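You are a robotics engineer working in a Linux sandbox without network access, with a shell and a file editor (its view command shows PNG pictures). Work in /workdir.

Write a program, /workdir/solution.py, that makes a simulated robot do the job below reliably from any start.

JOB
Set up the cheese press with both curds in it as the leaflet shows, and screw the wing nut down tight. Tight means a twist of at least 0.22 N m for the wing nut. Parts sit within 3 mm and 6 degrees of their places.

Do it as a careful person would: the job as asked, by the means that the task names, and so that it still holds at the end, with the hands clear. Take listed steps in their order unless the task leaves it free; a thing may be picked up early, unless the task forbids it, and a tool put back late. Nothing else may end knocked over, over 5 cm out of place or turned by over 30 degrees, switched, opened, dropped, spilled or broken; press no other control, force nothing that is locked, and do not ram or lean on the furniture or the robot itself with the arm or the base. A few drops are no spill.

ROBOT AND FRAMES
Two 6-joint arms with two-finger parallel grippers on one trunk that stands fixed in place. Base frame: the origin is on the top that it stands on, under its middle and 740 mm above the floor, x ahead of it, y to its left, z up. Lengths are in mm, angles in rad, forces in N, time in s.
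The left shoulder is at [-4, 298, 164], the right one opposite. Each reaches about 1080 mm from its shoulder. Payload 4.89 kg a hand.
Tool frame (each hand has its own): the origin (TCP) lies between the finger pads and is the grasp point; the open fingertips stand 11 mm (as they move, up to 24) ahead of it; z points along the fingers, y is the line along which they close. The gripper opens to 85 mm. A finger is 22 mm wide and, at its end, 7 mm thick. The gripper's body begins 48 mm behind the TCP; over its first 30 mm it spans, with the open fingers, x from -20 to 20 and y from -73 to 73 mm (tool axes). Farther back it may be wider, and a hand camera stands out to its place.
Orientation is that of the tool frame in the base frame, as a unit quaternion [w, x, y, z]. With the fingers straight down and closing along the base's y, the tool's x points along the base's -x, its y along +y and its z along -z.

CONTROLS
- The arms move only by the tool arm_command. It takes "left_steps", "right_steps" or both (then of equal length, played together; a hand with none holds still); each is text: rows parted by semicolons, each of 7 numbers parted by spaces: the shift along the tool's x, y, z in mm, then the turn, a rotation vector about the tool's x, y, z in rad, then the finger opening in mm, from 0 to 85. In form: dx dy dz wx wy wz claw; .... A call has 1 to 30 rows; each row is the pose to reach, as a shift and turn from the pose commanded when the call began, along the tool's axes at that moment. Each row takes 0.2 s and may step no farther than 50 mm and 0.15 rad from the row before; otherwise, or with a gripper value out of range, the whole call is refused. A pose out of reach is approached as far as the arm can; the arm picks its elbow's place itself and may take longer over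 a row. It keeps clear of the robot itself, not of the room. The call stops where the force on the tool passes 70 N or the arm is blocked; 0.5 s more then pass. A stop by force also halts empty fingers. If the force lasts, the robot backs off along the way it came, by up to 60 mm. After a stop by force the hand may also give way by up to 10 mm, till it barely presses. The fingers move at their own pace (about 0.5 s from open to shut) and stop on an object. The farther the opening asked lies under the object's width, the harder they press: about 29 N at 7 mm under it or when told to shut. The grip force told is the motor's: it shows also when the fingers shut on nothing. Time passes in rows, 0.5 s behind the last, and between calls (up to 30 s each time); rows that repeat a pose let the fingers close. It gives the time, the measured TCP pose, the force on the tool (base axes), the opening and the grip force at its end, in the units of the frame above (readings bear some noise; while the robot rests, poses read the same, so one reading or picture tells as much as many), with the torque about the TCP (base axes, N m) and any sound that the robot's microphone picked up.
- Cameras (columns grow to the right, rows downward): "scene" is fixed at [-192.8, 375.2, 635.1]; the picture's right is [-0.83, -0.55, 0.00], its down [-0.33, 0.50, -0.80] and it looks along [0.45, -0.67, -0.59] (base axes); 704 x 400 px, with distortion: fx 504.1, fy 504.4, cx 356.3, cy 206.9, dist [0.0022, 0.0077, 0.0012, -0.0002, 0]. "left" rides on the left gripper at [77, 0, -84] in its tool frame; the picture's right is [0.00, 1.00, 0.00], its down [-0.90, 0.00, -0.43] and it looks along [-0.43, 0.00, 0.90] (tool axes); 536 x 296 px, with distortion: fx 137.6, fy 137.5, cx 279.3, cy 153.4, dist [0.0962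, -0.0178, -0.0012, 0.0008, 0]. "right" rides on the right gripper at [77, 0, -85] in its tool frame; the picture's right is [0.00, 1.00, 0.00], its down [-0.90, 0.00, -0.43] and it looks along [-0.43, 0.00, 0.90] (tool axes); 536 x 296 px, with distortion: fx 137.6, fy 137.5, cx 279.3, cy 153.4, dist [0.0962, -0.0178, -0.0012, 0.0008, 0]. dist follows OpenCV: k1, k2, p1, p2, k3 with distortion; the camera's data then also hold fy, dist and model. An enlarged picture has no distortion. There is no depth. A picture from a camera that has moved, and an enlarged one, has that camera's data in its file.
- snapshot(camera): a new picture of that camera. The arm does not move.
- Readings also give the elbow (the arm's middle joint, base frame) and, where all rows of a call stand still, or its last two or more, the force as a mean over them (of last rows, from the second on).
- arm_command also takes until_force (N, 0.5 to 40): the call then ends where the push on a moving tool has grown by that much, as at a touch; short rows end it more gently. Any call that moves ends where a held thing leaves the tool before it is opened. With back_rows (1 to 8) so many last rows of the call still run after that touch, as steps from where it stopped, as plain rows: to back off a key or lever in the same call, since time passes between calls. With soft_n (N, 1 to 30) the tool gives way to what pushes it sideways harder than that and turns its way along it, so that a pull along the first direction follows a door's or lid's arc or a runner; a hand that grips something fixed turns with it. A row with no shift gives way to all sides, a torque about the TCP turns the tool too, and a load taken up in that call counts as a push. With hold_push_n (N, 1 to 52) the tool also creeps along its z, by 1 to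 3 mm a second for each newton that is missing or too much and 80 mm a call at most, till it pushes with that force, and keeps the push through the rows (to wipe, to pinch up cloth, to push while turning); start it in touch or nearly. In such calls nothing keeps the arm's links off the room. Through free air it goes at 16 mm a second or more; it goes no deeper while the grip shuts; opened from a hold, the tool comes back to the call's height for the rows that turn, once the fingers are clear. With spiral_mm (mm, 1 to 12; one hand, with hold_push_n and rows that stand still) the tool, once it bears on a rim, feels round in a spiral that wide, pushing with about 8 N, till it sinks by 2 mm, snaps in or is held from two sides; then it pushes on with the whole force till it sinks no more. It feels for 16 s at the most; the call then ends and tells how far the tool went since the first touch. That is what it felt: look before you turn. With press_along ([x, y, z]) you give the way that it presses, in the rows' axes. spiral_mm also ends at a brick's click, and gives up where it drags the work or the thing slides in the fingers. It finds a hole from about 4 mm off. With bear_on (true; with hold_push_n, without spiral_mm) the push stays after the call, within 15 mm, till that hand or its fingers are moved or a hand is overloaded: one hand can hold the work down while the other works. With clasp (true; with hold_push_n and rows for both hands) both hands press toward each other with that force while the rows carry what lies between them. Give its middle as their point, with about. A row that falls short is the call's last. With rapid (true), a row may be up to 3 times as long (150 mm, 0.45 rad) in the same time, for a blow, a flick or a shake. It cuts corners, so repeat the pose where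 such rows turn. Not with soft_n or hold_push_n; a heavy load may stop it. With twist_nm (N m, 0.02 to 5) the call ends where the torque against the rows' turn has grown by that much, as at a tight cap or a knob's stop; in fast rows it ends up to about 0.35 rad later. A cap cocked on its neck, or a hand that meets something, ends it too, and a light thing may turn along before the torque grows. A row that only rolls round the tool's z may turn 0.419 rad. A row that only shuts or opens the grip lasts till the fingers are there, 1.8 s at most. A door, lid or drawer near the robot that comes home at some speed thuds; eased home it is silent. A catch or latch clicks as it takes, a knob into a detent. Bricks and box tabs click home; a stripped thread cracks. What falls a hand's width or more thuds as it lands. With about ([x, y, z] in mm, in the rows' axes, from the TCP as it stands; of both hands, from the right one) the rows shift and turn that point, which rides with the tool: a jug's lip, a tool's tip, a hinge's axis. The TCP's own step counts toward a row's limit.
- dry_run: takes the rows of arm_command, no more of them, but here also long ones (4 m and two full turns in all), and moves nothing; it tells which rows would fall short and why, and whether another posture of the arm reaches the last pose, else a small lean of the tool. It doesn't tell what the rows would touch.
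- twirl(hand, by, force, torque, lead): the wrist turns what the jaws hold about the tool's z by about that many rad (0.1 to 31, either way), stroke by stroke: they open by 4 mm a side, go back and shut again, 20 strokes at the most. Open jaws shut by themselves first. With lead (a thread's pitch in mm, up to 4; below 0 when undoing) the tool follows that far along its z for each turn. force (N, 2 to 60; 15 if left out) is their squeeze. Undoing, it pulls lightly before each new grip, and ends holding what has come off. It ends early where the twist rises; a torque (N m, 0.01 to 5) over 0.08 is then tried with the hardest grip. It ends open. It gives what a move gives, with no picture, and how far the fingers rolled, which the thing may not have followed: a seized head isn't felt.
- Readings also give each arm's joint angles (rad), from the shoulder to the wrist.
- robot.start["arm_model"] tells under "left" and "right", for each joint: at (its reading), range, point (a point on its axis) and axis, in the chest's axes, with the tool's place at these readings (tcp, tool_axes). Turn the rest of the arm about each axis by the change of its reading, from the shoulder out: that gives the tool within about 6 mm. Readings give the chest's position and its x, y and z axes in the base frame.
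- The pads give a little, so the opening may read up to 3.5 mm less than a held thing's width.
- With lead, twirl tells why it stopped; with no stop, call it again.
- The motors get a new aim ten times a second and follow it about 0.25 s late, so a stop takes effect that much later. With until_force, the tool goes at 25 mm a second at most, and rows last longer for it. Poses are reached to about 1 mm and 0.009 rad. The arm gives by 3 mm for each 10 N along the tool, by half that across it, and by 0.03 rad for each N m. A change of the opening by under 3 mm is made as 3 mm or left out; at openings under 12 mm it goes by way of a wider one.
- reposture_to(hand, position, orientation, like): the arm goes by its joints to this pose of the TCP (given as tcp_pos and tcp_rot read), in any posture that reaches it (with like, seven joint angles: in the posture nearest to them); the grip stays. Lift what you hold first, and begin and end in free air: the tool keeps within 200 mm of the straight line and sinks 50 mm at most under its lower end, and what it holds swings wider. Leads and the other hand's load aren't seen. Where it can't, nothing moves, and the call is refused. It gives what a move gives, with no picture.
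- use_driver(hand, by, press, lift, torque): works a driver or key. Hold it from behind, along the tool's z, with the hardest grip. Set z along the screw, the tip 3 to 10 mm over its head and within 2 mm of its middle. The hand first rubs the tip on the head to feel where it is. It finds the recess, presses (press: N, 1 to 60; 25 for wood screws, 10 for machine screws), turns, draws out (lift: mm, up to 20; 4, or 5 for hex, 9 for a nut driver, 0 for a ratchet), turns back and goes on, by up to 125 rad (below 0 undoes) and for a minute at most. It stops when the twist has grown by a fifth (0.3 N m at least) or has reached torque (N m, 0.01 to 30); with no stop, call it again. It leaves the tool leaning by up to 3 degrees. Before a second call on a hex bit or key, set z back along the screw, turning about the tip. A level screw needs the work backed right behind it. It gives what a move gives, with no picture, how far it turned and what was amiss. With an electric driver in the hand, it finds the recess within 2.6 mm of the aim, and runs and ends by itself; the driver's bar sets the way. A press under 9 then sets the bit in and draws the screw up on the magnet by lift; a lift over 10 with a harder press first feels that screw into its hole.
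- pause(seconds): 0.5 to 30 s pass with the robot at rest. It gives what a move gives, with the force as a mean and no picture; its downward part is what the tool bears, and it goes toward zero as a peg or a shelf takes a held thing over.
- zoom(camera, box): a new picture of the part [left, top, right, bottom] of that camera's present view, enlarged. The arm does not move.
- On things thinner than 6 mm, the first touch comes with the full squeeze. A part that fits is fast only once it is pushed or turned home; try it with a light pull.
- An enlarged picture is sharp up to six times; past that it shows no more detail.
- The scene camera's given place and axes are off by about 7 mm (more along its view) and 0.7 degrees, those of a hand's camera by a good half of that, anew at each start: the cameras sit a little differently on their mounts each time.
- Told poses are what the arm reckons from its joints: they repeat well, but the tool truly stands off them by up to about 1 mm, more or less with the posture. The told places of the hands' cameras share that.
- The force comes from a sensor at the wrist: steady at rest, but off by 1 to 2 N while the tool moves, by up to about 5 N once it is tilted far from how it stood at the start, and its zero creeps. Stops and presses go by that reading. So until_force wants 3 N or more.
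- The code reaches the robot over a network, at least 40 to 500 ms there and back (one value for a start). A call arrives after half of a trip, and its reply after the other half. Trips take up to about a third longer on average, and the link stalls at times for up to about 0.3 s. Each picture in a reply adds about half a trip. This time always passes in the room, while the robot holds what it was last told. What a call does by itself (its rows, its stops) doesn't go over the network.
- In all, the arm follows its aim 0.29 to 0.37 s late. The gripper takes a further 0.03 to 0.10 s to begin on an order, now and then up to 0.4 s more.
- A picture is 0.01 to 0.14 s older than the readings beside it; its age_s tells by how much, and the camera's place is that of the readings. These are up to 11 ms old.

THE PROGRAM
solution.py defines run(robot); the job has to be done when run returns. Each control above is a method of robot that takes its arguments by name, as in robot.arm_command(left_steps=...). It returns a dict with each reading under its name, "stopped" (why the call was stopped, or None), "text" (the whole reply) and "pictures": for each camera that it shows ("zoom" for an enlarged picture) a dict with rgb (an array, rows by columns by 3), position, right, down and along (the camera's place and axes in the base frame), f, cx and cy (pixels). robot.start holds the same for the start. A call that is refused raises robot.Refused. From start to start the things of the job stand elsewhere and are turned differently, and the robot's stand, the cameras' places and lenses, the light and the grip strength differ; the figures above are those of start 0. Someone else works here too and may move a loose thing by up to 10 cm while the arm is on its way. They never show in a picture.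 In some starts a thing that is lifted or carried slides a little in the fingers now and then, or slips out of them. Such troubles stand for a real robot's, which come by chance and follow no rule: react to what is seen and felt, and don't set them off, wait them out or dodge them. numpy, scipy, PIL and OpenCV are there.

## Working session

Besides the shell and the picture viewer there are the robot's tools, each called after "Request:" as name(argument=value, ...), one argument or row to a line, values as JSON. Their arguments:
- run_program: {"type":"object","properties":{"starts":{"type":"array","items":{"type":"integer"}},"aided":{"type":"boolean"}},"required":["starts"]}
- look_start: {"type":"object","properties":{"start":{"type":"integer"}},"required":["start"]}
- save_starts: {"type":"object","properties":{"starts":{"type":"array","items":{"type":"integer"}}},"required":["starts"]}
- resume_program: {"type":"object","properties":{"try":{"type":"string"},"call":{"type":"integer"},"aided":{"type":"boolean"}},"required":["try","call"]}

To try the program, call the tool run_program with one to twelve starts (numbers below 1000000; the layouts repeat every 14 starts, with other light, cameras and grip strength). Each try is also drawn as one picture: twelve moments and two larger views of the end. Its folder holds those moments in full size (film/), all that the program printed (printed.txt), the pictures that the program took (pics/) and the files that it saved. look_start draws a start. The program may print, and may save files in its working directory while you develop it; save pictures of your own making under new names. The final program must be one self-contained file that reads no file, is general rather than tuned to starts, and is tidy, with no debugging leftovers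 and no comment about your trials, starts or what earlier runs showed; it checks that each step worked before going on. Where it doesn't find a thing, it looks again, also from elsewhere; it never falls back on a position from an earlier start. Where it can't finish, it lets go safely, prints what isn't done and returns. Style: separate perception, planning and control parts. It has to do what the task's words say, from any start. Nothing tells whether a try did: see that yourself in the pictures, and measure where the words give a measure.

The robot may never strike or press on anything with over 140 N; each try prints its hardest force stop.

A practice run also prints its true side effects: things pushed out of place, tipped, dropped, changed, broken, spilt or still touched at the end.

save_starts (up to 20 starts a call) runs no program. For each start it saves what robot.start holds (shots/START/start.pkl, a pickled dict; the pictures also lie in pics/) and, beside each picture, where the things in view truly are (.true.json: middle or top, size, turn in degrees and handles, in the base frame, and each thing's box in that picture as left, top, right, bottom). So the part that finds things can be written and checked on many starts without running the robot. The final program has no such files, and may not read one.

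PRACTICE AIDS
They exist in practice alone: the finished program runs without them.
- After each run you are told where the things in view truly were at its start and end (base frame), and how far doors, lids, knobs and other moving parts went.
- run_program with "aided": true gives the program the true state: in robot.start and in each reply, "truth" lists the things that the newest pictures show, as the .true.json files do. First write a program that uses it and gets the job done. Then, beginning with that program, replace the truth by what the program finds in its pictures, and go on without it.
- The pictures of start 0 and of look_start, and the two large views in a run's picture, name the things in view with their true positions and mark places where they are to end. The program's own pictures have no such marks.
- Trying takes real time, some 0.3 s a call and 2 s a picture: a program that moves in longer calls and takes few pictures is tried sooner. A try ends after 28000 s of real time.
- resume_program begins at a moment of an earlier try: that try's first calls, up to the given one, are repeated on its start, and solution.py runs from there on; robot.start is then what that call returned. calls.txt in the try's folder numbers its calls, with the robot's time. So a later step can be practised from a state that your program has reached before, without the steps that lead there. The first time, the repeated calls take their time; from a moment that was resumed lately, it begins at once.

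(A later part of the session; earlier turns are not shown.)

```bash
cd /workdir; sed -n 1,360p src/s4_job.py
```

```text
# ======================================================================================
# THE JOB
# ======================================================================================

PAN_TOP = BOARD_TOP + PAN_FLOOR
CURD_TOP = PAN_TOP + MOULD_FLOOR + CURD.height
BAR_TOP = CURD_TOP + FOLLOWER_SHOULDER + BAR.height
WASHER_TOP = BAR_TOP + SPRING.height + WASHER.height
THREAD_START = ROD_TOP - 6   # the nut slips on this far before the thread takes it
SIDES = (SEAT_OFFSET, -SEAT_OFFSET)
LEAFLET = [
    Seat(PAN, 0, BOARD_TOP, ROD_TOP),
    *(Seat(MOULD, side, PAN_TOP, BOARD_TOP + 10) for side in SIDES),
    *(Seat(CURD, side, PAN_TOP + MOULD_FLOOR, PAN_TOP + MOULD.height) for side in SIDES),
    *(Seat(FOLLOWER, side, CURD_TOP, PAN_TOP + MOULD.height) for side in SIDES),
    Seat(BAR, 0, BAR_TOP - BAR.height, ROD_TOP),
    Seat(SPRING, 0, BAR_TOP, ROD_TOP),
    Seat(WASHER, 0, BAR_TOP + SPRING.height, ROD_TOP),
    Seat(NUT, 0, THREAD_START, ROD_TOP),
]
LEEWAY = {MOULD: 0.7, CURD: 0.5, FOLLOWER: 0.0}   # how far a part may go in off the middle of its guide
# How far off the middle each part still finds its hole.
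PLAY = {PAN: 1.3, MOULD: 1.5, CURD: 2.5, FOLLOWER: 1.0, BAR: 1.3, SPRING: 2.2, WASHER: 1.1, NUT: 0.9}
# Twists in N m: more than a free nut takes, what the job asks, more than the spring resists, and what is applied.
RUNNING_TWIST, TIGHT, STIFF_TWIST, AIMED_TWIST = 0.1, 0.22, 0.37, 0.48
BEARING = 12.0   # N: the push that keeps the press from turning along
ATTEMPTS = 14    # for each step

OVERHEAD = 380.0   # the hand clears all that stands on the table at this height
# Where the hand looks from: distance and bearing from the arm's foot, and its heading.
SURVEY = [(330, -60, -150), (330, -25, -120), (480, -15, -90), (580, -10, -30), (640, 0, -80), (660, 18, -20),
          (720, 42, 0), (620, 50, 0), (560, 68, 0), (480, 48, -30), (330, 70, -20), (330, 40, -50),
          (330, 10, -80), (480, 15, -30)]
SECOND_SURVEY = [(420, 0, 40), (420, 35, 100), (600, 30, 90), (640, 65, 40), (520, 80, 60), (360, 60, 30),
                 (330, 20, -20), (330, -15, -60), (420, -35, -50), (330, -80, -110)]
# How it looks at the rod's tip: heading from the outward direction, tilt, and a shift along the tool's x.
CLOSE_LOOKS = [(-140, 0, 0), (-90, 0.4, 0), (-90, -0.5, 0), (0, 0, -70), (60, 0, 0), (90, -0.4, -40)]


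def last_seat(shape):
    return [seat for seat in LEAFLET if seat.shape is shape][-1]


def seats_before(shape):
    return LEAFLET[:LEAFLET.index(last_seat(shape))]


class Missing(Trouble):
    """A part is not where it was seen before."""

    def __init__(self, part):
        super().__init__(f"the {part.shape.name} is not where it was")


class Workshop:
    """The robot at the table, with what it knows about the things on it."""

    def __init__(self, robot):
        self.robot = robot
        self.hand, self.arm, self.mount = Hand(robot, "right"), Arm(robot.start, "right"), Mount()
        self.fixtures, self.clutter = MAST, np.zeros((0, 3))
        self.press, self.props, self.loose, self.built = None, [], [], {}
        self.load, self.hold = None, None   # the held part, with its pose in the tool frame, and how it is held
        self.depth_error = 0.0
        self.overview, self.table = [], None   # the last survey's views, and the table's colour
        self.table_corners = None

    # ---- getting about and looking ----

    @property
    def parts(self):
        return [self.press, *self.built.values(), *self.props, *self.loose] if self.press else []

    @property
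    def opening(self):
        return max(self.hand.opening, self.hand.width)

    @property
    def rod_end(self):
        return Part(ROD_END, self.press.pose @ shift(z=ROD_TOP))

    def space(self, *without, ahead=(), lenience=0.0):
        """The room among the things, without some parts. The seats ahead count as amply filled."""
        low = self.clutter[:, 2] < LOW
        clouds = [part.cloud for part in self.parts if part not in without]
        clouds += [apply(self.press.pose, 1.1 * apply(seat.home(np.eye(4)), seat.shape.cloud)) for seat in ahead]
        solid = np.vstack([self.clutter[~low], *clouds])
        return Space(self.arm, self.fixtures, self.table_corners, solid, self.clutter[low], self.hand.balks, lenience)

    def screens(self, target):
        return [part.screen for part in self.parts if part is not target and flat_gap(part.pose, target.pose) < 200
                and not (target.shape is ROD_END and part is self.press)]

    def travel(self, *goals):
        """Go to the first of the goals to which there is a way."""
        for goal in goals:
            legs = self.space().route(self.hand.aim, goal, self.opening, self.load)
            if legs:
                return self.hand.move(*legs)
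            log("no route", self.hand.aim[:3, 3], goal[:3, 3])
        raise Trouble("there is no free way for the arm")

    def look(self, part=None, margin=8.0):
        """A view of the part, or of all that lies ahead of the fingers."""
        points = None
        if part:
            low, high = part.shape.solid.bounds
            points = apply(part.pose, list(itertools.product(*zip(low - margin, high + margin))))
        picture = self.hand.picture(points)
        screens = [(gripper(round(self.hand.width))[2], self.hand.pose)]
        centres, radii = beads(np.vstack([self.fixtures, self.arm.capsules(self.hand.joints)[:5]]))
        if self.load:
            screens.append((self.load.shape.solid, self.hand.pose @ self.load.pose))
        if part:
            eye = np.array(picture["position"])
            nearer = length(centres - eye) - radii < length(part.middle - eye)
            centres, radii = centres[nearer], radii[nearer]
        elif self.load:
            cloud = apply(self.hand.pose, self.load.cloud[::5])
            centres, radii = np.vstack([centres, cloud]), np.r_[radii, np.full(len(cloud), 8.0)]
        return View(picture, self.mount, screens, (centres, radii))

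    def clear_the_view(self):
        """Raise both hands and turn the left arm out of the way."""
        hand, arm = Hand(self.robot, "left"), Arm(self.robot.start, "left")
        for each in (self.hand, hand):
            each.move([shift(z=max(OVERHEAD - each.aim[2, 3], 0)) @ each.aim])
        hand.move(arm.sweep(hand.aim, tool_down([500, 820, OVERHEAD + 120], 0.5)))
        self.fixtures = np.vstack([MAST, arm.capsules(hand.joints) + [0, 0, 0, 0, 0, 0, ARM_BERTH]])

    def survey(self, stations):
        views = []
        for distance, bearing, heading in stations:
            position = apply(placed(self.arm.foot * [1, 1, 0], np.radians(bearing)), [distance, 0, OVERHEAD])
            station = tool_down(position, np.radians(heading))
            if self.hand.aim[2, 3] < OVERHEAD - 5:
                self.travel(station)
            else:
                self.hand.move(self.arm.sweep(self.hand.aim, station))
            views.append(self.look())
        return views

    def take_stock(self):
        """Find the press and all parts that are still to go on it, from more places if one is missing."""
        self.overview = []
        for stations, least in ((SURVEY, FOUND), (SECOND_SURVEY, 0.8 * FOUND)):
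            self.overview += self.survey(stations)
            if self.table is None:
                self.table = table_colour(self.overview)
                Scan(self.overview, self.table).calibrate()
            missing = self.sort_out(Scan(self.overview, self.table, least))
            if not missing:
                return
        if PRESS in missing:
            raise Trouble("the press base was not found")

    def sort_out(self, scan):
        """Take over what the scan shows. Returns the shapes that it doesn't show."""
        pose = scan.find_press(self.press and self.press.pose, self.built.values())
        if pose is None:
            return [PRESS]
        self.press = self.press or Part(PRESS, pose)
        self.move_press(pose @ inverse(self.press.pose))
        self.props, self.loose, self.table_corners, missing = [], [], scan.corners, []
        for shape in (SLATE, PEG_BLOCK):
            self.props += scan.find(shape, 1, self.parts)
        seats = [seat for seat in LEAFLET if seat not in self.built]
        held = collections.Counter([self.load.shape] if self.load else [])
        for shape, count in (collections.Counter(seat.shape for seat in seats) - held).items():
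            next_up = shape is seats[0].shape and not self.load
            found = scan.find(shape, count, self.parts, [seats[0].home(pose)] if next_up else [])
            self.loose += found
            missing += [shape] * (count - len(found))
        self.clutter = scan.clutter(self.parts, np.vstack([self.fixtures, self.arm.capsules(self.hand.joints)[:1]]))
        log("stock", [(p.shape.name, p.middle.round().tolist(), round(np.degrees(lean_of(p.pose)))) for p in self.parts], missing)
        return missing

    def calibrate_camera(self):
        """Look at the rod's tip from all round, and find from that and the survey how the camera sits."""
        tip, looks = self.rod_end, []
        outward = np.arctan2(*(tip.middle - self.arm.foot)[1::-1])
        for heading, tilt, aside in CLOSE_LOOKS:
            tool = tool_down(tip.pose[:3, 3], outward + np.radians(heading), tilt) @ shift(aside, 0, -60)
            if np.isfinite(self.space().discomfort([tool], self.opening)):
                self.travel(tool)
                looks.append(self.look(tip, 15))
        close = [view for view in looks if fit(ROD_END, tip.pose, [view], [2.5, 2.5, 1.5, 0, 0, 0])[1] > FOUND]
        if len(close) < 3:
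            raise Missing(tip)
        large = [part for part in self.parts if part.shape in (PRESS, PAN, MOULD) and abs(part.pose[2, 3]) < 3]
        sightings = [(part, self.overview, on_table(part.shape)) for part in large]
        if calibrate(self.mount, [*sightings, (tip, close, on_table(ROD_END))]) < FOUND:
            raise Trouble("the pictures don't agree with each other")
        log("mount", self.mount.error[:3, 3], rotation_of(self.mount.error) * 1000, len(close), tip.pose[:3, 3], self.press.pose[:3, 3])
        if looks[-1] not in close:   # the press may have been moved meanwhile
            self.recover()

    def refit(self, part, views, reach, tilt=0.0):
        """Fit a part to the views, letting it be off by about reach mm."""
        shape, screens = part.shape, self.screens(part)
        spin = 0.2 if shape is NUT or part.tipped else reach / shape.radius * bool(shape.period)
        slack = [reach, reach, min(reach, 1.5), tilt, tilt, spin]
        pose, quality = best_fit(shape, likely_poses(part), views, slack, screens=screens)
        log("refit", part.shape.name, len(views), (pose - part.pose)[:3, 3], np.degrees(wrapped(yaw_of(pose) - yaw_of(part.pose))), np.degrees(lean_of(pose)), quality, show=(views, part.shape, pose, self.screens(part)))
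        for wider in (10, 20):
            if quality < 0.5 and part in self.loose:
                rough, _ = fit(shape, part.pose, views, [wider, wider, *slack[2:]], screens=screens)
                far, better = fit(shape, rough, views, slack, screens=screens)
                if better > quality + 0.15:
                    pose, quality = far, better
        at_first = fit(shape, pose, views[:1], [0.5, 0.5, 0.5, 0, 0, 0], screens=screens)[1]
        if quality < FOUND or (part in self.loose and quality < 0.65 * at_first):   # it was moved between the views
            raise Missing(part)
        part.pose, part.match = pose, quality
        if shape is MOULD and part in self.loose:
            part.pose = right_way_up(part, views, screens)

    def inspect(self, part, tool, through=False, tilt=0.0, margin=8.0):
        """Measure a part from two places near the tool pose. Returns the views."""
        views = []
        for pose in vantages(self.space(), tool, self.opening, self.load, part, self.screens(part), through):
            self.travel(pose, tool)
            views.append(self.look(part, margin))
        self.refit(part, views, 2.5, tilt)
        return views

    def check_load(self, unmoved=False):
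        """Measure how the held part lies between the fingers.

        A single picture misjudges the depth a little. It shows by how much while the part is still unmoved.
        """
        load, self.load = self.load, None
        view, tool = self.look(Part(load.shape, self.hand.pose @ load.pose), 10), self.hand.pose
        sight = unit(load.middle - CAMERA[:3, 3])
        expected = tool @ shift(*sight * self.depth_error * (not unmoved)) @ load.pose
        slant = wrapped(np.arctan2(load.pose[0, 2], load.pose[2, 2]), PI / 2)
        frame = tool @ shift(z=finger_reach(self.hand.width) - 6) @ turn(Y * slant)
        sag = 0.03 if load.shape is PAN else 0.006
        shape = CURD.squeezed(self.hand.width) if load.shape is CURD else load.shape
        pose, quality = fit(shape, expected, [view], [1.0, 0.5, 1.0, sag, 0.03, 0.006], frame)
        loose = [3.5, 0.5, 3.5, sag, 0.12, self.hold.roll]
        slid, better = fit(shape, expected, [view], loose, frame)
        if better > quality + 0.05:
            pose, quality = slid, better
        if quality < max(0.5, 0.85 * load.match):
            view = self.look(Part(load.shape, expected), 10 + load.shape.radius * 0.7)
            changes = [np.r_[0, 0, 3, Y * angle] for angle in np.arange(-0.8, 0.9, 0.2)]
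            steps = int(max(shape.radius / 9 - 3, 1))
            changes += [np.r_[X * 9 * step, 0, 0, 0] for step in range(-steps, steps + 1)]
            changes += [np.r_[0, 0, 0, Z * side * 2.5 * self.hold.roll] for side in (-1, 1)]
            far, better = best_fit(shape, [nudged(expected, frame, c) for c in changes], [view], loose, frame)
            if better > quality + 0.12:
                pose, quality = far, better
        log("slid" if separation(pose, expected) > 6 else "held", (inverse(tool) @ (pose - expected))[:3, 3], np.degrees(rotation_of(inverse(expected) @ pose)), quality)
        found = Part(load.shape, inverse(tool) @ pose if quality > 0.25 else inverse(tool) @ expected)
        if unmoved and (length(found.middle - load.middle) > 7 or quality < 0.5 * load.match):
            raise Missing(load)
        if quality < 0.45 and not self.hand.firm:
            raise Slipped(f"the {shape.name} is not between the fingers")
        if unmoved:
            self.depth_error = (found.middle - load.middle) @ sight
        self.load = Part(load.shape, shift(*-sight * self.depth_error) @ found.pose, quality)
        log("load", load.shape.name, self.load.middle - load.middle, np.degrees(rotation_of(inverse(load.pose) @ self.load.pose)), self.depth_error, quality, better, show=([view], shape, tool @ self.load.pose, []))

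    def has_turned(self, grip):
        """Whether the held part has tilted since the tool's pose in its frame was grip."""
        return lean_of(grip @ self.load.pose) > 0.14

    # ---- taking and setting down ----

    def approach(self, part, seat):
        """Come up to a loose part and measure it, and push it if need be till it can be gripped. Returns the grasp."""
        for leeway in (9, 15, 15, 20, 25, 25):
            part.pose = above_table(part)
            plans = (choose_plan(self.space(part, lenience=less), part, seat, self.press.pose) for less in (0, 2.5))
            plan = next(filter(None, plans), None)
            if plan is None:
                raise Trouble(f"the hand can't get at the {part.shape.name}")
            log(*(("grasp", part.shape.name, plan.hold, np.degrees(PI - lean_of(plan.tool)), plan.cost, plan.direct) if isinstance(plan, Grasp) else ("aside", "PUSH", part.shape.name, plan.opening, len(plan.tools), np.degrees(PI - lean_of(plan.tools[0])), part.middle, Part(part.shape, plan.outcome).middle)))
            part.pose, self.hand.opening = plan.part, plan.opening
            leaning = abs(part.pose[2, 2]) < 0.9995
            self.inspect(part, backed(plan.tools[0], STANDOFF), True, 0.05 * leaning)
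            if separation(part.pose, plan.part) < leeway:
                if isinstance(plan, Grasp):
                    return plan
                self.push(part, plan)
        raise Missing(part)

    def push(self, part, plan):
        """Make a planned stroke at the place where the part was last measured."""
        change = shift(*(part.middle - Part(part.shape, plan.part).middle)[:2])
        first, *rest = (change @ tool for tool in plan.tools)
        self.hand.move([backed(first, STANDOFF - 10)], step=15.0)
        if self.reach_in(first) and (not plan.width or self.hand.cradle(plan.width)):
            self.hand.feel(rest, 12, 5)
            part.pose = change @ plan.outcome
        self.hand.release(plan.opening)
        log("pushed", (self.hand.pose - rest[-1])[:3, 3], self.hand.force)
        self.hand.move([backed(self.hand.aim, STANDOFF)], step=10.0)

    def take(self, part, seat):
        """Pick a loose part up. Returns whether it can be seated as it is held."""
        grasp = self.approach(part, seat)
        tool = above_table(part) @ grasp.tool
        self.hand.move([backed(tool, STANDOFF - 10)], step=15.0)
        try:
            self.pick_up(part, grasp.hold, tool)
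        except Trouble:
            log("no grip", (self.hand.pose - tool)[:3, 3], self.hand.width, self.hand.squeeze)
            self.load = None
            self.hand.release(grasp.hold.opening)
            self.hand.move([backed(self.hand.aim, STANDOFF)])
            raise
        self.loose.remove(part)
        return grasp.direct

    def reach_in(self, tool):
        """Feel the open fingers on to the tool pose. True if nothing was in their way."""
        return not self.hand.feel([tool], 20) or separation(self.hand.pose, tool) < 2.5

    def skim(self, tool, hold):
        """Touch the table with the open fingers, and rise so that they just clear it as they close."""
        swing = (finger_reach(hold.width) - finger_reach(hold.opening)) * -tool[2, 2]
        if not (self.reach_in(shift(z=3) @ tool) and self.hand.feel([shift(z=-8) @ tool], 4, 3)):
            return False
        height = (self.hand.pose - tool)[2, 3] + swing + 0.7
        log("skim", height, self.hand.force)
        self.hand.move([shift(z=height) @ tool], step=4.0)
        return abs(height) < 4

    def pick_up(self, part, hold, tool):
        """Close the fingers on a part at the tool pose, lift it a little and see that it came along."""
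        low = apply(tool, gripper(round(hold.width))[0].corners)[:, 2].min() < 2.2
        close = self.hand.cradle if part.shape is CURD else self.hand.grip
        if not ((self.skim(tool, hold) if low else self.reach_in(tool)) and close(hold.width)):
            raise Missing(part)
        self.load, self.hold = replace(part, pose=inverse(self.hand.pose) @ part.pose), hold
        self.check_load(unmoved=True)
        self.hand.move([shift(z=16) @ tool], step=8.0)
        self.check_load()
        if apply(self.hand.pose, self.load.middle)[2] < part.middle[2] + 6:
            raise Slipped(f"the {part.shape.name} did not come along")

    def let_go(self):
        """Open the fingers and draw back."""
        shape, self.load = self.load.shape, None
        if shape is CURD:   # it slides straight down between fingers that only just open
            for opening in self.hand.opening + np.array([3.2, 6.4]):
                self.hand.release(opening)
        self.hand.release(min(self.hold.opening, self.hold.width + 12))
        self.hand.move([shift(z=30) @ self.hand.aim], step=10.0)

    def set_aside(self):
        """Put the held part on the table. Returns it."""
        shape, space = self.load.shape, self.space(ahead=seats_before(self.load.shape))
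        for _ in range(3):
            grip, held = inverse(self.load.pose), Part(shape, self.hand.pose @ self.load.pose)
            spot = free_spot(space, held, self.hold, grip, self.press.pose)
```

```bash
cd /workdir; sed -n 361,700p src/s4_job.py; cat dev/drv.py
```

```text
            if spot is None:
                raise Trouble(f"there is no room to set the {shape.name} down")
            log("aside", spot[:3, 3], np.degrees(lean_of(spot)))
            self.travel(shift(z=10) @ spot @ grip)
            self.check_load()
            if not self.has_turned(grip):
                break
        tips = apply(self.hand.aim, gripper(round(self.hand.width))[0].corners)
        gap = min(Part(shape, self.hand.aim @ self.load.pose).underside, tips[:, 2].min())
        self.hand.move([shift(z=min(8 - gap, 0)) @ self.hand.aim], step=15.0)
        self.hand.feel([shift(z=-11) @ self.hand.aim], 6, 3)
        self.loose.append(settled(shape, self.hand.pose @ self.load.pose))
        self.let_go()
        return self.loose[-1]

    def make_way(self, wanted):
        """Stand aside each part that keeps the hand from the wanted one, or that the growing press would shut in."""
        for part in [part for part in self.loose if part is not wanted]:
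            hinders = (flat_gap(part.pose, wanted.pose) < 200 and not can_take(self.space(wanted), wanted)
                       and can_take(self.space(wanted, part), wanted))
            shut_in = (flat_gap(part.pose, self.press.pose) < 220
                       and not can_take(self.space(part, ahead=seats_before(part.shape)), part))
            if (hinders or shut_in) and can_take(self.space(part), part):
                log("aside", part.shape.name, hinders, shut_in)
                self.take(part, last_seat(part.shape))
                self.set_aside()

    # ---- seating ----

    def move_press(self, change):
        for part in (self.press, *self.built.values()):
            part.pose = change @ part.pose

    def align_press(self, views):
        """Correct the base's pose by the same views in which a part on it was measured."""
        pose, _ = fit(PRESS, self.press.pose, views, [1, 1, 1, 0, 0, 0.005], screens=self.screens(self.press))
        self.press.pose = placed([*pose[:2, 3], self.press.pose[2, 3]], yaw_of(pose))

    def guide(self, seat):
        """The part that gives a seat beside the rod its place."""
        shape = PAN if seat.shape is MOULD else MOULD
        return next(part for s, part in self.built.items() if s.shape is shape and s.offset in (0, seat.offset))

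    def home(self, seat):
        """A part's place on the press, or as near to that as its guide leaves room for."""
        home = seat.home(self.press.pose)
        if not seat.offset:
            return home
        centre = apply(self.guide(seat).pose, X * seat.offset * (seat.shape is MOULD))[:2]
        stray = home[:2, 3] - centre
        x, y = centre + unit(stray) * min(length(stray), LEEWAY[seat.shape])
        return placed([x, y, seat.level], yaw_of(self.press.pose))

    def sight(self, seat, tool):
        """Measure the seat from near the tool pose."""
        if seat.offset:
            views = self.inspect(self.guide(seat), tool)
            if seat.shape is MOULD:
                self.align_press(views)
            return
        tip = self.rod_end
        self.inspect(tip, tool)
        self.move_press(shift(*(tip.pose - self.rod_end.pose)[:2, 3]))
        if seat.shape in (PAN, BAR):
            before = self.press.pose
            self.refit(self.press, [self.look(self.press)], 1.0)
            turned, self.press.pose = yaw_of(inverse(before) @ self.press.pose), before
            self.move_press(before @ turn(Z * turned) @ inverse(before))

    def line_up(self, seat):
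        """Bring the held part to just above its seat. Returns the pose in which it is to go home."""
        shape, rise, grip = seat.shape, seat.entry - seat.level, inverse(self.load.pose)
        planned, space = self.home(seat), self.space(lenience=2.5)
        _, target = way_to_set(space, shape, planned, seat.entry, self.hold, grip, shape is NUT)
        if target is None:
            self.set_aside()
            raise Trouble(f"the hand has no room to seat the {shape.name}")
        self.sight(seat, shift(z=rise + 14) @ target @ grip)
        target = self.home(seat) @ inverse(planned) @ target
        self.travel(shift(z=rise + 12) @ target @ grip)
        self.check_load()
        if self.has_turned(grip):
            self.set_aside()
            raise Trouble(f"the {shape.name} turned in the fingers")
        return target

    def slide_down(self, goal):
        """Slide the held part down the rod to the tool pose goal, giving way to the side where it rubs.

        Returns by how much it gave way, or None if it stuck.
        """
        idle, way = self.hand.force, np.zeros(3)
        for _ in range(10):
            if not self.hand.feel([shift(*way) @ goal], 25):
                return way
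            push = (self.hand.force - idle) * [1, 1, 0]
            way = (self.hand.aim - goal)[:3, 3] * [1, 1, 0] + 0.5 * unit(push) * (length(push) > 0.6)
            log("rubs", (self.hand.pose - goal)[:3, 3], push, way)
            if length(way) > 4:
                break
            self.hand.move([shift(*way[:2], (self.hand.aim - goal)[2, 3] + 1) @ goal], step=4.0)
        return None

    def lower(self, seat, target):
        """Feel the held part down from just above its seat. Returns how far short of the target it stays."""
        shape, rise, grip = seat.shape, seat.entry - seat.level, inverse(self.load.pose)
        home = release_pose(shape, target, grip, seat.entry, self.hold.width)
        caught = rise > 10 and self.hand.feel([shift(z=rise - 7) @ target @ grip], 5)
        if not caught and rise > 25 and not seat.offset:
            way = self.slide_down(shift(z=12) @ home)
            caught, home = (True, home) if way is None else (False, shift(*way) @ home)
        if not caught:
            deepest = shift(z=0 if shape in (CURD, FOLLOWER) else -3) @ home
            for force in (3, 6) if shape in (NUT, MOULD) else (3,):   # a chamfer centres these under a firmer push
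                if (self.hand.pose - home)[2, 3] > 1:
                    self.hand.feel([deepest], 5, force)
        log("lowered", caught, (self.hand.pose - home)[:3, 3], self.hand.force)
        return (self.hand.pose - home)[2, 3]

    def put(self, seat):
        """Bring the held part home. Where it catches, feel round for the hole, then measure anew. Returns it."""
        shape, rise = seat.shape, seat.entry - seat.level
        for rings in (1, 2):
            planned = self.line_up(seat)
            for aside in feelers(PLAY[shape], rings):
                target = shift(*aside) @ planned
                above = shift(z=rise + 4) @ target @ inverse(self.load.pose)
                self.hand.move([above], step=15.0)
                short = self.lower(seat, target)
                if short < (1 if shape is NUT else 3):
                    self.let_go()
                    self.loose.append(Part(shape, target))
                    return self.loose[-1]
                self.hand.move([above], step=8.0)
                if short < rise - 8:   # it was not the rim that held it up
                    break
            self.hand.move([shift(z=10) @ above], step=8.0)
            self.check_load()
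        self.set_aside()
        raise Trouble(f"the {shape.name} did not go home")

    def lookout(self, part):
        """A tool pose over a part of the press."""
        if flat_gap(self.hand.aim, part.pose) < 100 and self.hand.aim[2, 3] < ROD_TOP + 100:
            return shift(z=max(part.middle[2] + 45 - self.hand.aim[2, 3], 0)) @ self.hand.aim
        return tool_down([*part.middle[:2], ROD_TOP + 70], np.arctan2(*(part.middle - self.arm.foot)[1::-1]))

    def confirm(self, seat, part):
        """Look at a part from two sides, and count it as built in if it is home. True if it is."""
        self.inspect(part, self.lookout(part), tilt=min(1.5 / part.shape.radius, 0.04))
        home = self.home(seat)
        log("confirm", (part.middle - Part(part.shape, home).middle), is_home(part.shape, part.pose, home))
        if is_home(part.shape, part.pose, home):
            self.loose.remove(part)
            yaw = yaw_of(home) + wrapped(yaw_of(part.pose) - yaw_of(home), PI)
            self.built[seat] = Part(part.shape, placed([*part.middle[:2], seat.level], yaw))
        return seat in self.built

    def fetch(self, part, seat):
        """Take a loose part so that it can be seated, if need be by way of a better place."""
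        self.make_way(part)
        for _ in range(4):
            if self.take(part, seat):
                return
            part = self.set_aside()
        raise Trouble(f"the hand can't take the {part.shape.name} the right way")

    def fit_part(self, seat):
        """One step of the leaflet."""
        if self.load and self.load.shape is not seat.shape:
            self.set_aside()
        if not self.load:
            home = self.home(seat)
            parts = sorted((p for p in self.loose if p.shape is seat.shape), key=lambda p: flat_gap(p.pose, home))
            if not parts:
                raise Trouble(f"the {seat.shape.name} was not found")
            if flat_gap(parts[0].pose, home) < 15 and self.confirm(seat, parts[0]):
                return
            self.fetch(parts[0], seat)
        if not self.confirm(seat, self.put(seat)):
            raise Trouble(f"the {seat.shape.name} is not home")

    def nudge(self, seat, slide):
        """Grip a seat's mould where it stands, and slide it with its curd."""
        mould, curd = self.guide(seat), self.built[seat]
        standing = Part(MOULD, placed([*mould.pose[:2, 3], PAN_TOP]))
        grasp = next(ways_to_take(self.space(mould, curd, lenience=2.5), standing), None)
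        if grasp is None:
            return
        tool, self.hand.opening = grasp.part @ grasp.tool, grasp.hold.opening
        self.travel(backed(tool, STANDOFF - 10))
        if self.reach_in(tool) and self.hand.grip(grasp.hold.width):
            self.hand.play([slide @ self.hand.aim] * 3)
            mould.pose, curd.pose = slide @ mould.pose, slide @ curd.pose
        self.hand.release(min(grasp.hold.opening, grasp.hold.width + 12))
        self.hand.move([shift(z=30) @ self.hand.aim], step=10.0)

    def centre(self, seat):
        """A curd may lie against its mould's wall: shift the mould till both are well within their places."""
        mould, curd = self.guide(seat), self.built[seat]
        for nudges in range(4):
            views = self.inspect(curd, self.lookout(curd), margin=40)
            self.refit(mould, views, 1.0)
            self.align_press(views)
            strays = np.array([part.middle - seat.home(self.press.pose)[:3, 3] for part in (mould, curd)]) * [1, 1, 0]
            log("centre", seat.offset, *strays)
            if nudges == 3 or (length(strays) < [1.4, 1.9]).all():
                return
            self.nudge(seat, shift(*-0.6 * strays[0] - 0.4 * strays[1]))

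    # ---- screwing ----

    def stroke(self, nut, sweep, before):
        """Grip the nut and turn it by sweep, or until it is tight; the more it resists, the smaller the steps.

        before is the most twist that it has taken so far. Returns the most that it has taken now, and
        whether that is enough: either the aimed twist, or a stiff one over so long a way that the press may be turning.
        """
        hand, start, angle, sink, stiff_way = self.hand, self.hand.aim, 0.0, 0.0, 0.0
        idle_twist, idle_push = hand.torque[2], hand.force[2]
        if not hand.grip(HOLDS[NUT][0].width):
            log("regrip failed", hand.width, hand.squeeze)
            hand.release(WING_ROOM)
            raise Missing(nut)
        if before < RUNNING_TWIST:
            rows = [screwed(start, nut.pose, a) for a in np.arange(PI / 24, sweep + 0.01, PI / 24)]
            hand.play([*rows, rows[-1]], twist_nm=RUNNING_TWIST)
            angle = length(rotation_of(inverse(start) @ hand.aim))
        most = max(before, hand.torque[2] - idle_twist)
        log("stroke", np.degrees(sweep), np.degrees(angle), most, hand.pose[2, 3], hand.force, hand.width, truth=("press base", "wing nut"))
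        while angle < sweep - 0.02 and most < AIMED_TWIST and stiff_way < 0.35:
            step = 0.02 if most > 0.33 else 0.04
            angle += step
            if most > TIGHT:
                sink = np.clip(sink + np.clip(0.15 * (BEARING + idle_push - hand.force[2]), -1.2, 1.2), 0, 6)
            hand.play([shift(z=-sink) @ screwed(start, nut.pose, angle)] * 2)
            twist = hand.torque[2] - idle_twist
            most, stiff_way = max(most, twist), stiff_way + step * (twist > STIFF_TWIST)
            log("step", np.degrees(angle), twist, sink, hand.pose[2, 3], hand.force, hand.width, truth=("press base", "wing nut"))
        if most > TIGHT:
            hand.play([screwed(start, nut.pose, angle - 0.05)] * 2)
        hand.release(WING_ROOM)
        nut.pose = screwed(nut.pose, nut.pose, angle)
        return most, most >= AIMED_TWIST or stiff_way >= 0.35

    def plan_stroke(self, nut):
        """The tool pose at which the next stroke begins, and how far it can turn."""
        grip = HOLDS[NUT][0].tool(0)
        pose, sweep = way_to_screw(self.space(nut, lenience=2.5), NUT.guises(nut.pose), grip)
        if pose is None:
            raise Trouble("the hand has no room to turn the wing nut")
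        return pose @ grip, sweep

    def tighten(self):
        """Screw the nut down, stroke by stroke, until it bears on the washer and takes the twist."""
        nut, self.hand.opening = self.built[LEAFLET[-1]], WING_ROOM
        self.inspect(nut, backed(self.plan_stroke(nut)[0], STANDOFF), True)
        tool, sweep = self.plan_stroke(nut)
        self.travel(backed(tool, STANDOFF))
        if not self.reach_in(tool):
            raise Missing(nut)
        twist = RUNNING_TWIST if nut.pose[2, 3] < WASHER_TOP + 2 else 0.0
        for _ in range(40):
            twist, tight = self.stroke(nut, sweep, twist if nut.pose[2, 3] < WASHER_TOP + 3 else 0.0)
            if tight:
                break
            self.refit(nut, [self.look(nut)], 0.4)
            tool, sweep = self.plan_stroke(nut)
            self.hand.move(self.arm.sweep(self.hand.aim, tool))
        self.hand.move([shift(z=40) @ self.hand.aim], step=10.0)
        self.inspect(nut, self.lookout(nut))
        log("tight", twist, nut.pose[:3, 3])
        if not tight or nut.pose[2, 3] > WASHER_TOP + 1.5:
            raise Trouble("the wing nut is not down tight")

    # ---- getting over troubles ----

    def recover(self):
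        """Get clear, see what the hand holds, and look over the table again."""
        if not self.hand.holding:
            self.load = None
        if self.hand.aim[2, 3] < OVERHEAD - 30:
            self.hand.move([shift(z=25) @ self.hand.aim], step=8.0)
        self.take_stock()

    def persist(self, step, *arguments):
        """Do a step; when it goes wrong, look at how things stand now and try again."""
        for attempt in range(ATTEMPTS):
            try:
                if attempt or not self.press:
                    self.recover()
                return step(*arguments)
            except Trouble as trouble:
                print(f"Trouble: {trouble}.")
                log("trouble")
        raise Trouble("too many attempts went wrong")

    def stand_down(self):
        """Put down what is held and raise the hand."""
        with contextlib.suppress(Trouble):
            if self.load and self.hand.holding:
                self.set_aside()
        with contextlib.suppress(Trouble):
            self.hand.move([shift(z=max(ROD_TOP + 130 - self.hand.aim[2, 3], 0)) @ self.hand.aim], step=20.0)


def run(robot):
    workshop = Workshop(robot)
    try:
        workshop.clear_the_view()
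        workshop.persist(workshop.calibrate_camera)
        for seat in LEAFLET:
            workshop.persist(workshop.fit_part, seat)
            if seat.shape is CURD:
                workshop.persist(workshop.centre, seat)
            log("built", seat.shape.name)
        workshop.persist(workshop.tighten)
        print("The press is set up and the wing nut is tight.")
    except (Trouble, robot.Refused) as trouble:
        left = [f"putting the {seat.shape.name} on" for seat in LEAFLET if seat not in workshop.built]
        print(f"Stopped: {trouble}. Not done: {', '.join([*left, 'tightening the wing nut'])}.")
    workshop.stand_down()
"""dev driver: logging, overlays, checkpoints"""
import sys; sys.path.insert(0,'/workdir/dev')
import sol, pickle, os, time, traceback
from viz import *
from rec import Rec
LOG=[sys.stdout];R=[None];T0=time.time()
SH={s.name:s for s in(PRESS,PAN,MOULD,CURD,FOLLOWER,BAR,SPRING,WASHER,NUT,SLATE,PEG_BLOCK)}
def fmt(a):
    if isinstance(a,(float,np.floating)): return '%.2f'%a
    if isinstance(a,list) and a and isinstance(a[0],tuple) and isinstance(a[0][-1],Part): return ' '.join('%.2f@%s'%(m,p.middle.round().astype(int).tolist()) for m,p in sorted(a,key=lambda e:-e[0])[:4])
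    return str(a)
def pic(v): return dict(rgb=v.rgb,position=v.told[:3,3],right=v.told[:3,0],down=v.told[:3,1],along=v.told[:3,2],f=v.focal,cx=v.centre[0]+.5,cy=v.centre[1]+.5)
def log(*a,show=None,truth=(),checkpoint=None,show_all=False):
    extra=[(t['centre'][2],t['yaw']) for t in R[0].last.get('truth') or [] if t['name'] in truth] if truth else []
    print('[#%d]'%R[0].n,*map(fmt,a),*extra,flush=True,file=LOG[0])
    if a[0] in('trouble','tight','aside','slid','no grip','no route'): print('[#%d]'%R[0].n,*map(fmt,a))
    if show:
        views,shape,pose,screens=show
        name='v%03d_%s_%s'%(R[0].n,a[0],shape.name.split()[-1])
        pickle.dump((a[0],shape.name,pose,views[0].mount.error,[(pic(v),[p for _,p in v.screens],R[0].width) for v in views]),open(name+'.pkl','wb'))
        cv2.imwrite(name+'.jpg',np.hstack([cv2.resize(overlay(v,[(shape,pose)],screens),(1072,588)) for v in views[-3:]]))
    if a[0] in('stock','built','trouble','mount'): save(R[1],a[0])
sol.log=log
def save(w,tag):
    P=lambda L:[(p.shape.name,p.pose) for p in L]
    st=dict(mount=w.mount.error,fixtures=w.fixtures,clutter=w.clutter,press=w.press and w.press.pose,loose=P(w.loose),props=P(w.props),table=w.table,corners=w.table_corners,hold=w.hold,depth=w.depth_error,
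        built=[(LEAFLET.index(s),p.pose) for s,p in w.built.items()],load=w.load and (w.load.shape.name,w.load.pose),aim=w.hand.aim,opening=w.hand.opening,holding=w.hand.holding,start=R[0].start0)
    if tag=='stock': st['overview']=[(pic(v),v.screens[0][1],v.open) for v in w.overview]
    pickle.dump(st,open('state_%03d_%s.pkl'%(R[0].n,tag),'wb')); print('   t=%.0f real=%.0f'%(R[0].t,time.time()-T0),file=LOG[0])
def restore(robot,f):
    st=pickle.load(open(f,'rb'));now=robot.start;robot.start=robot.start0=st['start']
    w=Workshop(robot);R[1:]=[w]
    if 'right_tcp_pos' not in now: now=robot.pause(seconds=.5)
    w.hand.note(now);w.hand.aim=st['aim'];w.mount.error=st['mount'];w.fixtures=st['fixtures'];w.clutter=st['clutter'];w.press=st['press'] is not None and Part(PRESS,st['press']) or None
    w.loose=[Part(SH[n],p) for n,p in st['loose']];w.props=[Part(SH[n],p) for n,p in st['props']];w.built={LEAFLET[k]:Part(LEAFLET[k].shape,p) for k,p in st['built']}
    w.load=st['load'] and Part(SH[st['load'][0]],st['load'][1]);w.hand.opening=st['opening'];w.hand.holding=st['holding'];w.hand.firm=st['holding'] and st['load'][0]!='curd';w.table=st['table'];w.table_corners=st.get('corners',np.float32([[-100,-510],[690,-510],[690,330],[-100,330]]));w.hold=st['hold'];w.depth_error=st.get('depth',0)
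    for p,tool,op in st.get('overview',[]): w.overview.append(View(p,w.mount));w.overview[-1].open=op
    return w
def whole(robot):
    LOG[0]=open('log.txt','w')
    R[0]=Rec(robot);R[0].start0=robot.start;init=Workshop.__init__
    def hook(self,r): init(self,r);R[1:]=[self]
    Workshop.__init__=hook
    sol.run(R[0])
def resume(robot,f,recover=False,steps=99):
    LOG[0]=open('log.txt','w')
    R[0]=Rec(robot);R[0].n=int(f.split('state_')[1][:3]);w=restore(R[0],f)
    if recover: w.recover()
    for seat in [s for s in LEAFLET if s not in w.built][:steps]: 
        w.persist(w.fit_part,seat)
        if seat.shape is CURD: w.persist(w.centre,seat)
        log('built',seat.shape.name)
    if len(w.built)==len(LEAFLET): w.persist(w.tighten)
    w.stand_down()
class Fake:
    def __init__(s,st): s.start=st;s.n=0;s.t=0;s.width=85
def offline(f):
    R[0]=Fake(pickle.load(open(f,'rb'))['start']);return restore(R[0],f)
```

```bash
cd /workdir; ls runs/040_start106 | head -60; grep -n -v "^   t=" runs/040_start106/log.txt | sed -n 1,90p | cut -c1-220
```

```text
calls.pkl
calls.txt
film
film.png
log.txt
pics
printed.txt
solution.py
state_031_stock.pkl
state_043_mount.pkl
state_070_built.pkl
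state_081_trouble.pkl
state_111_stock.pkl
state_115_trouble.pkl
state_145_stock.pkl
state_149_trouble.pkl
state_179_stock.pkl
state_183_trouble.pkl
state_213_stock.pkl
state_217_trouble.pkl
state_247_stock.pkl
state_251_trouble.pkl
state_281_stock.pkl
state_285_trouble.pkl
state_315_stock.pkl
state_319_trouble.pkl
state_349_stock.pkl
state_353_trouble.pkl
state_383_stock.pkl
state_387_trouble.pkl
state_417_stock.pkl
state_421_trouble.pkl
state_451_stock.pkl
state_455_trouble.pkl
state_485_stock.pkl
state_489_trouble.pkl
state_519_stock.pkl
state_523_trouble.pkl
v047_refit_pan.jpg
v047_refit_pan.pkl
v051_load_pan.jpg
v051_load_pan.pkl
v053_load_pan.jpg
v053_load_pan.pkl
v057_refit_rod.jpg
v057_refit_rod.pkl
v058_refit_base.jpg
v058_refit_base.pkl
v060_load_pan.jpg
v060_load_pan.pkl
v070_refit_pan.jpg
v070_refit_pan.pkl
v074_refit_mould.jpg
v074_refit_mould.pkl
v078_load_mould.jpg
v078_load_mould.pkl
v080_load_mould.jpg
v080_load_mould.pkl
v115_refit_mould.jpg
v115_refit_mould.pkl
1:[#31] find press 0.58@[402, -208, 90] 0.34@[405, -234, 90] 0.31@[398, -167, 90]
2:[#31] find slate 0.61@[404, -20, 4] 0.33@[371, -19, 4]
3:[#31] find peg block 0.63@[414, -363, 5]
4:[#31] find whey pan 0.59@[137, -179, 8] 0.02@[401, -224, 21]
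5:[#31] find cheese mould 0.76@[103, 35, 31] 0.73@[248, -12, 31] 0.23@[248, -11, 32]
6:[#31] find curd 0.70@[363, 97, 21] 0.66@[275, 106, 21] 0.30@[361, 93, 28]
7:[#31] find follower 0.52@[259, -352, 27] 0.51@[169, -304, 27] 0.29@[163, -311, 19] 0.22@[256, -362, 19]
8:[#31] find crossbar 0.71@[392, -448, 8]
9:[#31] find spring 0.71@[449, -56, 23]
10:[#31] find washer 0.52@[439, -364, 22]
11:[#31] find wing nut 0.43@[195, -475, 11] 0.20@[195, -479, 8] 0.19@[195, -479, 8] 0.17@[558, 287, 9]
12:[#31] stock [('press base', [402.0, -208.0, 90.0], 0), ('slate', [404.0, -20.0, 4.0], 0), ('peg block', [414.0, -363.0, 5.0], 0), ('whey pan', [137.0, -179.0, 8.0], 0), ('cheese mould', [103.0, 35.0, 31.0], 0), ('chee
14:[#43] mount [-2.07  0.71 -3.98] [-4.2  -0.85  2.12] 6 [ 401.36 -208.47  179.34] [ 401.83 -207.91    0.21]
16:[#43] grasp whey pan Hold(width=2, opening=15, point=(13.6, 41, 12.4), bite=2.4, cost=0, aside=0.0, heading=0.0, roll=0.006) 14.32 2.37 True
17:[#47] refit whey pan 2 [-0.6  -0.23 -2.4 ] 0.29 0.00 0.70
18:[#51] held [ 0.09  0.42 -0.05] [ 0.44  1.36 -0.01] 0.73
19:[#51] load whey pan [-0.16  0.32  0.02] [ 0.44  1.36 -0.01] -0.14 0.73 0.73
20:[#53] held [-0.19  0.63  1.25] [ 1.4   0.05 -0.03] 0.74
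21:[#53] load whey pan [-0.2   0.43  1.25] [ 1.4   0.05 -0.03] -0.14 0.74 0.74
22:[#57] refit rod 2 [-0.37 -0.37 -0.98] 0.00 0.00 0.71
23:[#58] refit press base 1 [ 0.03  0.38 -0.63] -0.06 0.00 0.70
24:[#60] held [-0.78  0.72  1.32] [ 1.39 -1.6  -0.1 ] 0.68
25:[#60] load whey pan [-0.56  0.53  1.38] [ 1.39 -1.6  -0.1 ] -0.14 0.68 0.69
26:[#64] lowered False [ 0.5   0.66 -3.17] [-1.  -1.2 -1. ]
27:[#70] refit whey pan 2 [ 0.04  1.71 -2.34] -0.25 0.02 0.69
28:[#70] confirm [ 0.04  1.7  -2.34] True
29:[#70] built whey pan
31:[#70] grasp cheese mould Hold(width=65, opening=85.0, point=(0, 0, 52), bite=10, cost=0.0, aside=0.0, heading=0.0, roll=0.006) 0.00 0.60 True
32:[#74] refit cheese mould 2 [ 0.05 -0.3  -0.38] 0.00 0.00 0.74
33:[#78] held [ 0.72 -0.32 -0.29] [-0.01 -0.34  0.  ] 0.74
34:[#78] load cheese mould [ 0.48 -0.32  0.33] [-0.01 -0.34  0.  ] -0.75 0.74 0.74
35:[#80] held [ 0.16 -0.04 -0.15] [0.03 0.05 0.  ] 0.74
36:[#80] load cheese mould [ 0.13 -0.05 -0.15] [0.03 0.05 0.  ] -0.75 0.74 0.74
37:[#81] trouble
39:[#111] find press 0.51@[402, -208, 90] 0.51@[402, -208, 90] 0.23@[399, -186, 91] 0.19@[405, -236, 90]
40:[#111] find slate 0.55@[403, -21, 4]
41:[#111] find peg block 0.62@[413, -363, 5]
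42:[#111] find cheese mould 0.75@[103, 35, 31] 0.46@[361, -61, 42] 0.25@[104, 40, 32] 0.24@[358, -65, 32]
43:[#111] find curd 0.70@[362, 97, 21] 0.68@[275, 106, 22] 0.00@[362, 96, 23]
44:[#111] find follower 0.53@[259, -352, 27] 0.48@[93, -262, 27] 0.29@[87, -271, 19] 0.23@[255, -362, 18]
45:[#111] find crossbar 0.70@[392, -448, 8]
46:[#111] find spring 0.73@[449, -56, 22]
47:[#111] find washer 0.53@[439, -364, 22]
48:[#111] find wing nut 0.41@[195, -475, 11] 0.19@[194, -479, 8] 0.19@[194, -479, 8] 0.19@[560, 284, 11]
49:[#111] stock [('press base', [402.0, -208.0, 90.0], 0), ('whey pan', [402.0, -206.0, 32.0], 0), ('slate', [403.0, -21.0, 4.0], 0), ('peg block', [413.0, -363.0, 5.0], 0), ('cheese mould', [103.0, 35.0, 31.0], 0), ('ch
51:[#111] grasp cheese mould Hold(width=65, opening=85.0, point=(0, 0, 52), bite=10, cost=0.0, aside=0.0, heading=0.0, roll=0.006) 0.00 0.61 True
52:[#115] refit cheese mould 2 [-0.38 -4.78  0.56] 0.00 0.00 0.31
53:[#115] trouble
55:[#145] find press 0.51@[402, -208, 91] 0.51@[402, -208, 90] 0.20@[405, -236, 91] 0.19@[398, -170, 90]
56:[#145] find slate 0.55@[403, -21, 4]
57:[#145] find peg block 0.63@[413, -363, 5]
58:[#145] find cheese mould 0.74@[103, 35, 31] 0.48@[361, -61, 44] 0.26@[104, 28, 32] 0.24@[358, -65, 32]
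59:[#145] find curd 0.71@[363, 97, 21] 0.68@[275, 106, 21] 0.30@[361, 92, 29]
60:[#145] find follower 0.52@[259, -352, 27] 0.47@[93, -262, 27] 0.22@[256, -361, 19] 0.21@[253, -342, 18]
61:[#145] find crossbar 0.70@[392, -448, 8]
62:[#145] find spring 0.72@[449, -56, 23]
63:[#145] find washer 0.55@[439, -364, 22]
64:[#145] find wing nut 0.43@[195, -475, 11] 0.20@[194, -479, 8] 0.20@[195, -479, 8] 0.19@[409, 318, 11]
65:[#145] stock [('press base', [402.0, -208.0, 91.0], 0), ('whey pan', [402.0, -206.0, 33.0], 0), ('slate', [403.0, -21.0, 4.0], 0), ('peg block', [413.0, -363.0, 5.0], 0), ('cheese mould', [103.0, 35.0, 31.0], 0), ('ch
67:[#145] grasp cheese mould Hold(width=65, opening=85.0, point=(0, 0, 52), bite=10, cost=0.0, aside=0.0, heading=0.0, roll=0.006) 0.00 0.60 True
68:[#149] refit cheese mould 2 [-0.1  -4.92  0.1 ] 0.00 0.00 0.32
69:[#149] trouble
71:[#179] find press 0.51@[402, -208, 90] 0.51@[402, -208, 91] 0.21@[405, -236, 91] 0.19@[398, -172, 90]
72:[#179] find slate 0.55@[403, -21, 4]
73:[#179] find peg block 0.62@[413, -363, 5]
74:[#179] find cheese mould 0.75@[103, 35, 31] 0.46@[362, -61, 42] 0.28@[364, -65, 36] 0.23@[104, 41, 32]
75:[#179] find curd 0.70@[363, 97, 21] 0.67@[275, 106, 21] 0.31@[361, 93, 28]
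76:[#179] find follower 0.54@[259, -352, 27] 0.49@[93, -262, 27] 0.28@[96, -271, 18] 0.22@[252, -359, 18]
77:[#179] find crossbar 0.68@[392, -448, 8]
78:[#179] find spring 0.72@[449, -56, 23]
79:[#179] find washer 0.55@[439, -364, 22] 0.00@[435, -360, 2]
80:[#179] find wing nut 0.43@[195, -475, 11] 0.20@[194, -479, 8] 0.19@[194, -479, 8] 0.19@[409, 320, 12]
81:[#179] stock [('press base', [402.0, -208.0, 90.0], 0), ('whey pan', [402.0, -206.0, 33.0], 0), ('slate', [403.0, -21.0, 4.0], 0), ('peg block', [413.0, -363.0, 5.0], 0), ('cheese mould', [103.0, 35.0, 31.0], 0), ('ch
83:[#179] grasp cheese mould Hold(width=65, opening=85.0, point=(0, 0, 52), bite=10, cost=0.0, aside=0.0, heading=0.0, roll=0.006) 0.00 0.61 True
84:[#183] refit cheese mould 2 [-0.82 -4.88 -0.47] 0.00 0.00 0.30
85:[#183] trouble
87:[#213] find press 0.52@[402, -208, 90] 0.51@[402, -208, 91] 0.24@[400, -186, 90] 0.21@[405, -236, 90]
88:[#213] find slate 0.55@[404, -21, 4]
89:[#213] find peg block 0.62@[413, -363, 5]
90:[#213] find cheese mould 0.74@[103, 35, 31] 0.46@[362, -61, 41] 0.28@[365, -66, 32] 0.26@[104, 29, 32]
91:[#213] find curd 0.71@[363, 97, 21] 0.69@[275, 106, 21] 0.31@[361, 92, 29]
92:[#213] find follower 0.54@[259, -352, 27] 0.48@[93, -262, 27] 0.22@[256, -362, 19] 0.21@[253, -342, 18]
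93:[#213] find crossbar 0.70@[392, -448, 8]
94:[#213] find spring 0.72@[449, -56, 22]
95:[#213] find washer 0.55@[439, -364, 22]
96:[#213] find wing nut 0.42@[195, -475, 11] 0.21@[194, -479, 8] 0.19@[195, -479, 8] 0.18@[194, -479, 9]
97:[#213] stock [('press base', [402.0, -208.0, 90.0], 0), ('whey pan', [402.0, -206.0, 32.0], 0), ('slate', [404.0, -21.0, 4.0], 0), ('peg block', [413.0, -363.0, 5.0], 0), ('cheese mould', [103.0, 35.0, 31.0], 0), ('ch
99:[#213] grasp cheese mould Hold(width=65, opening=85.0, point=(0, 0, 52), bite=10, cost=0.0, aside=0.0, heading=0.0, roll=0.006) 0.00 0.60 True
100:[#217] refit cheese mould 2 [-0.53 -4.56  0.35] 0.00 0.00 0.30
101:[#217] trouble
```

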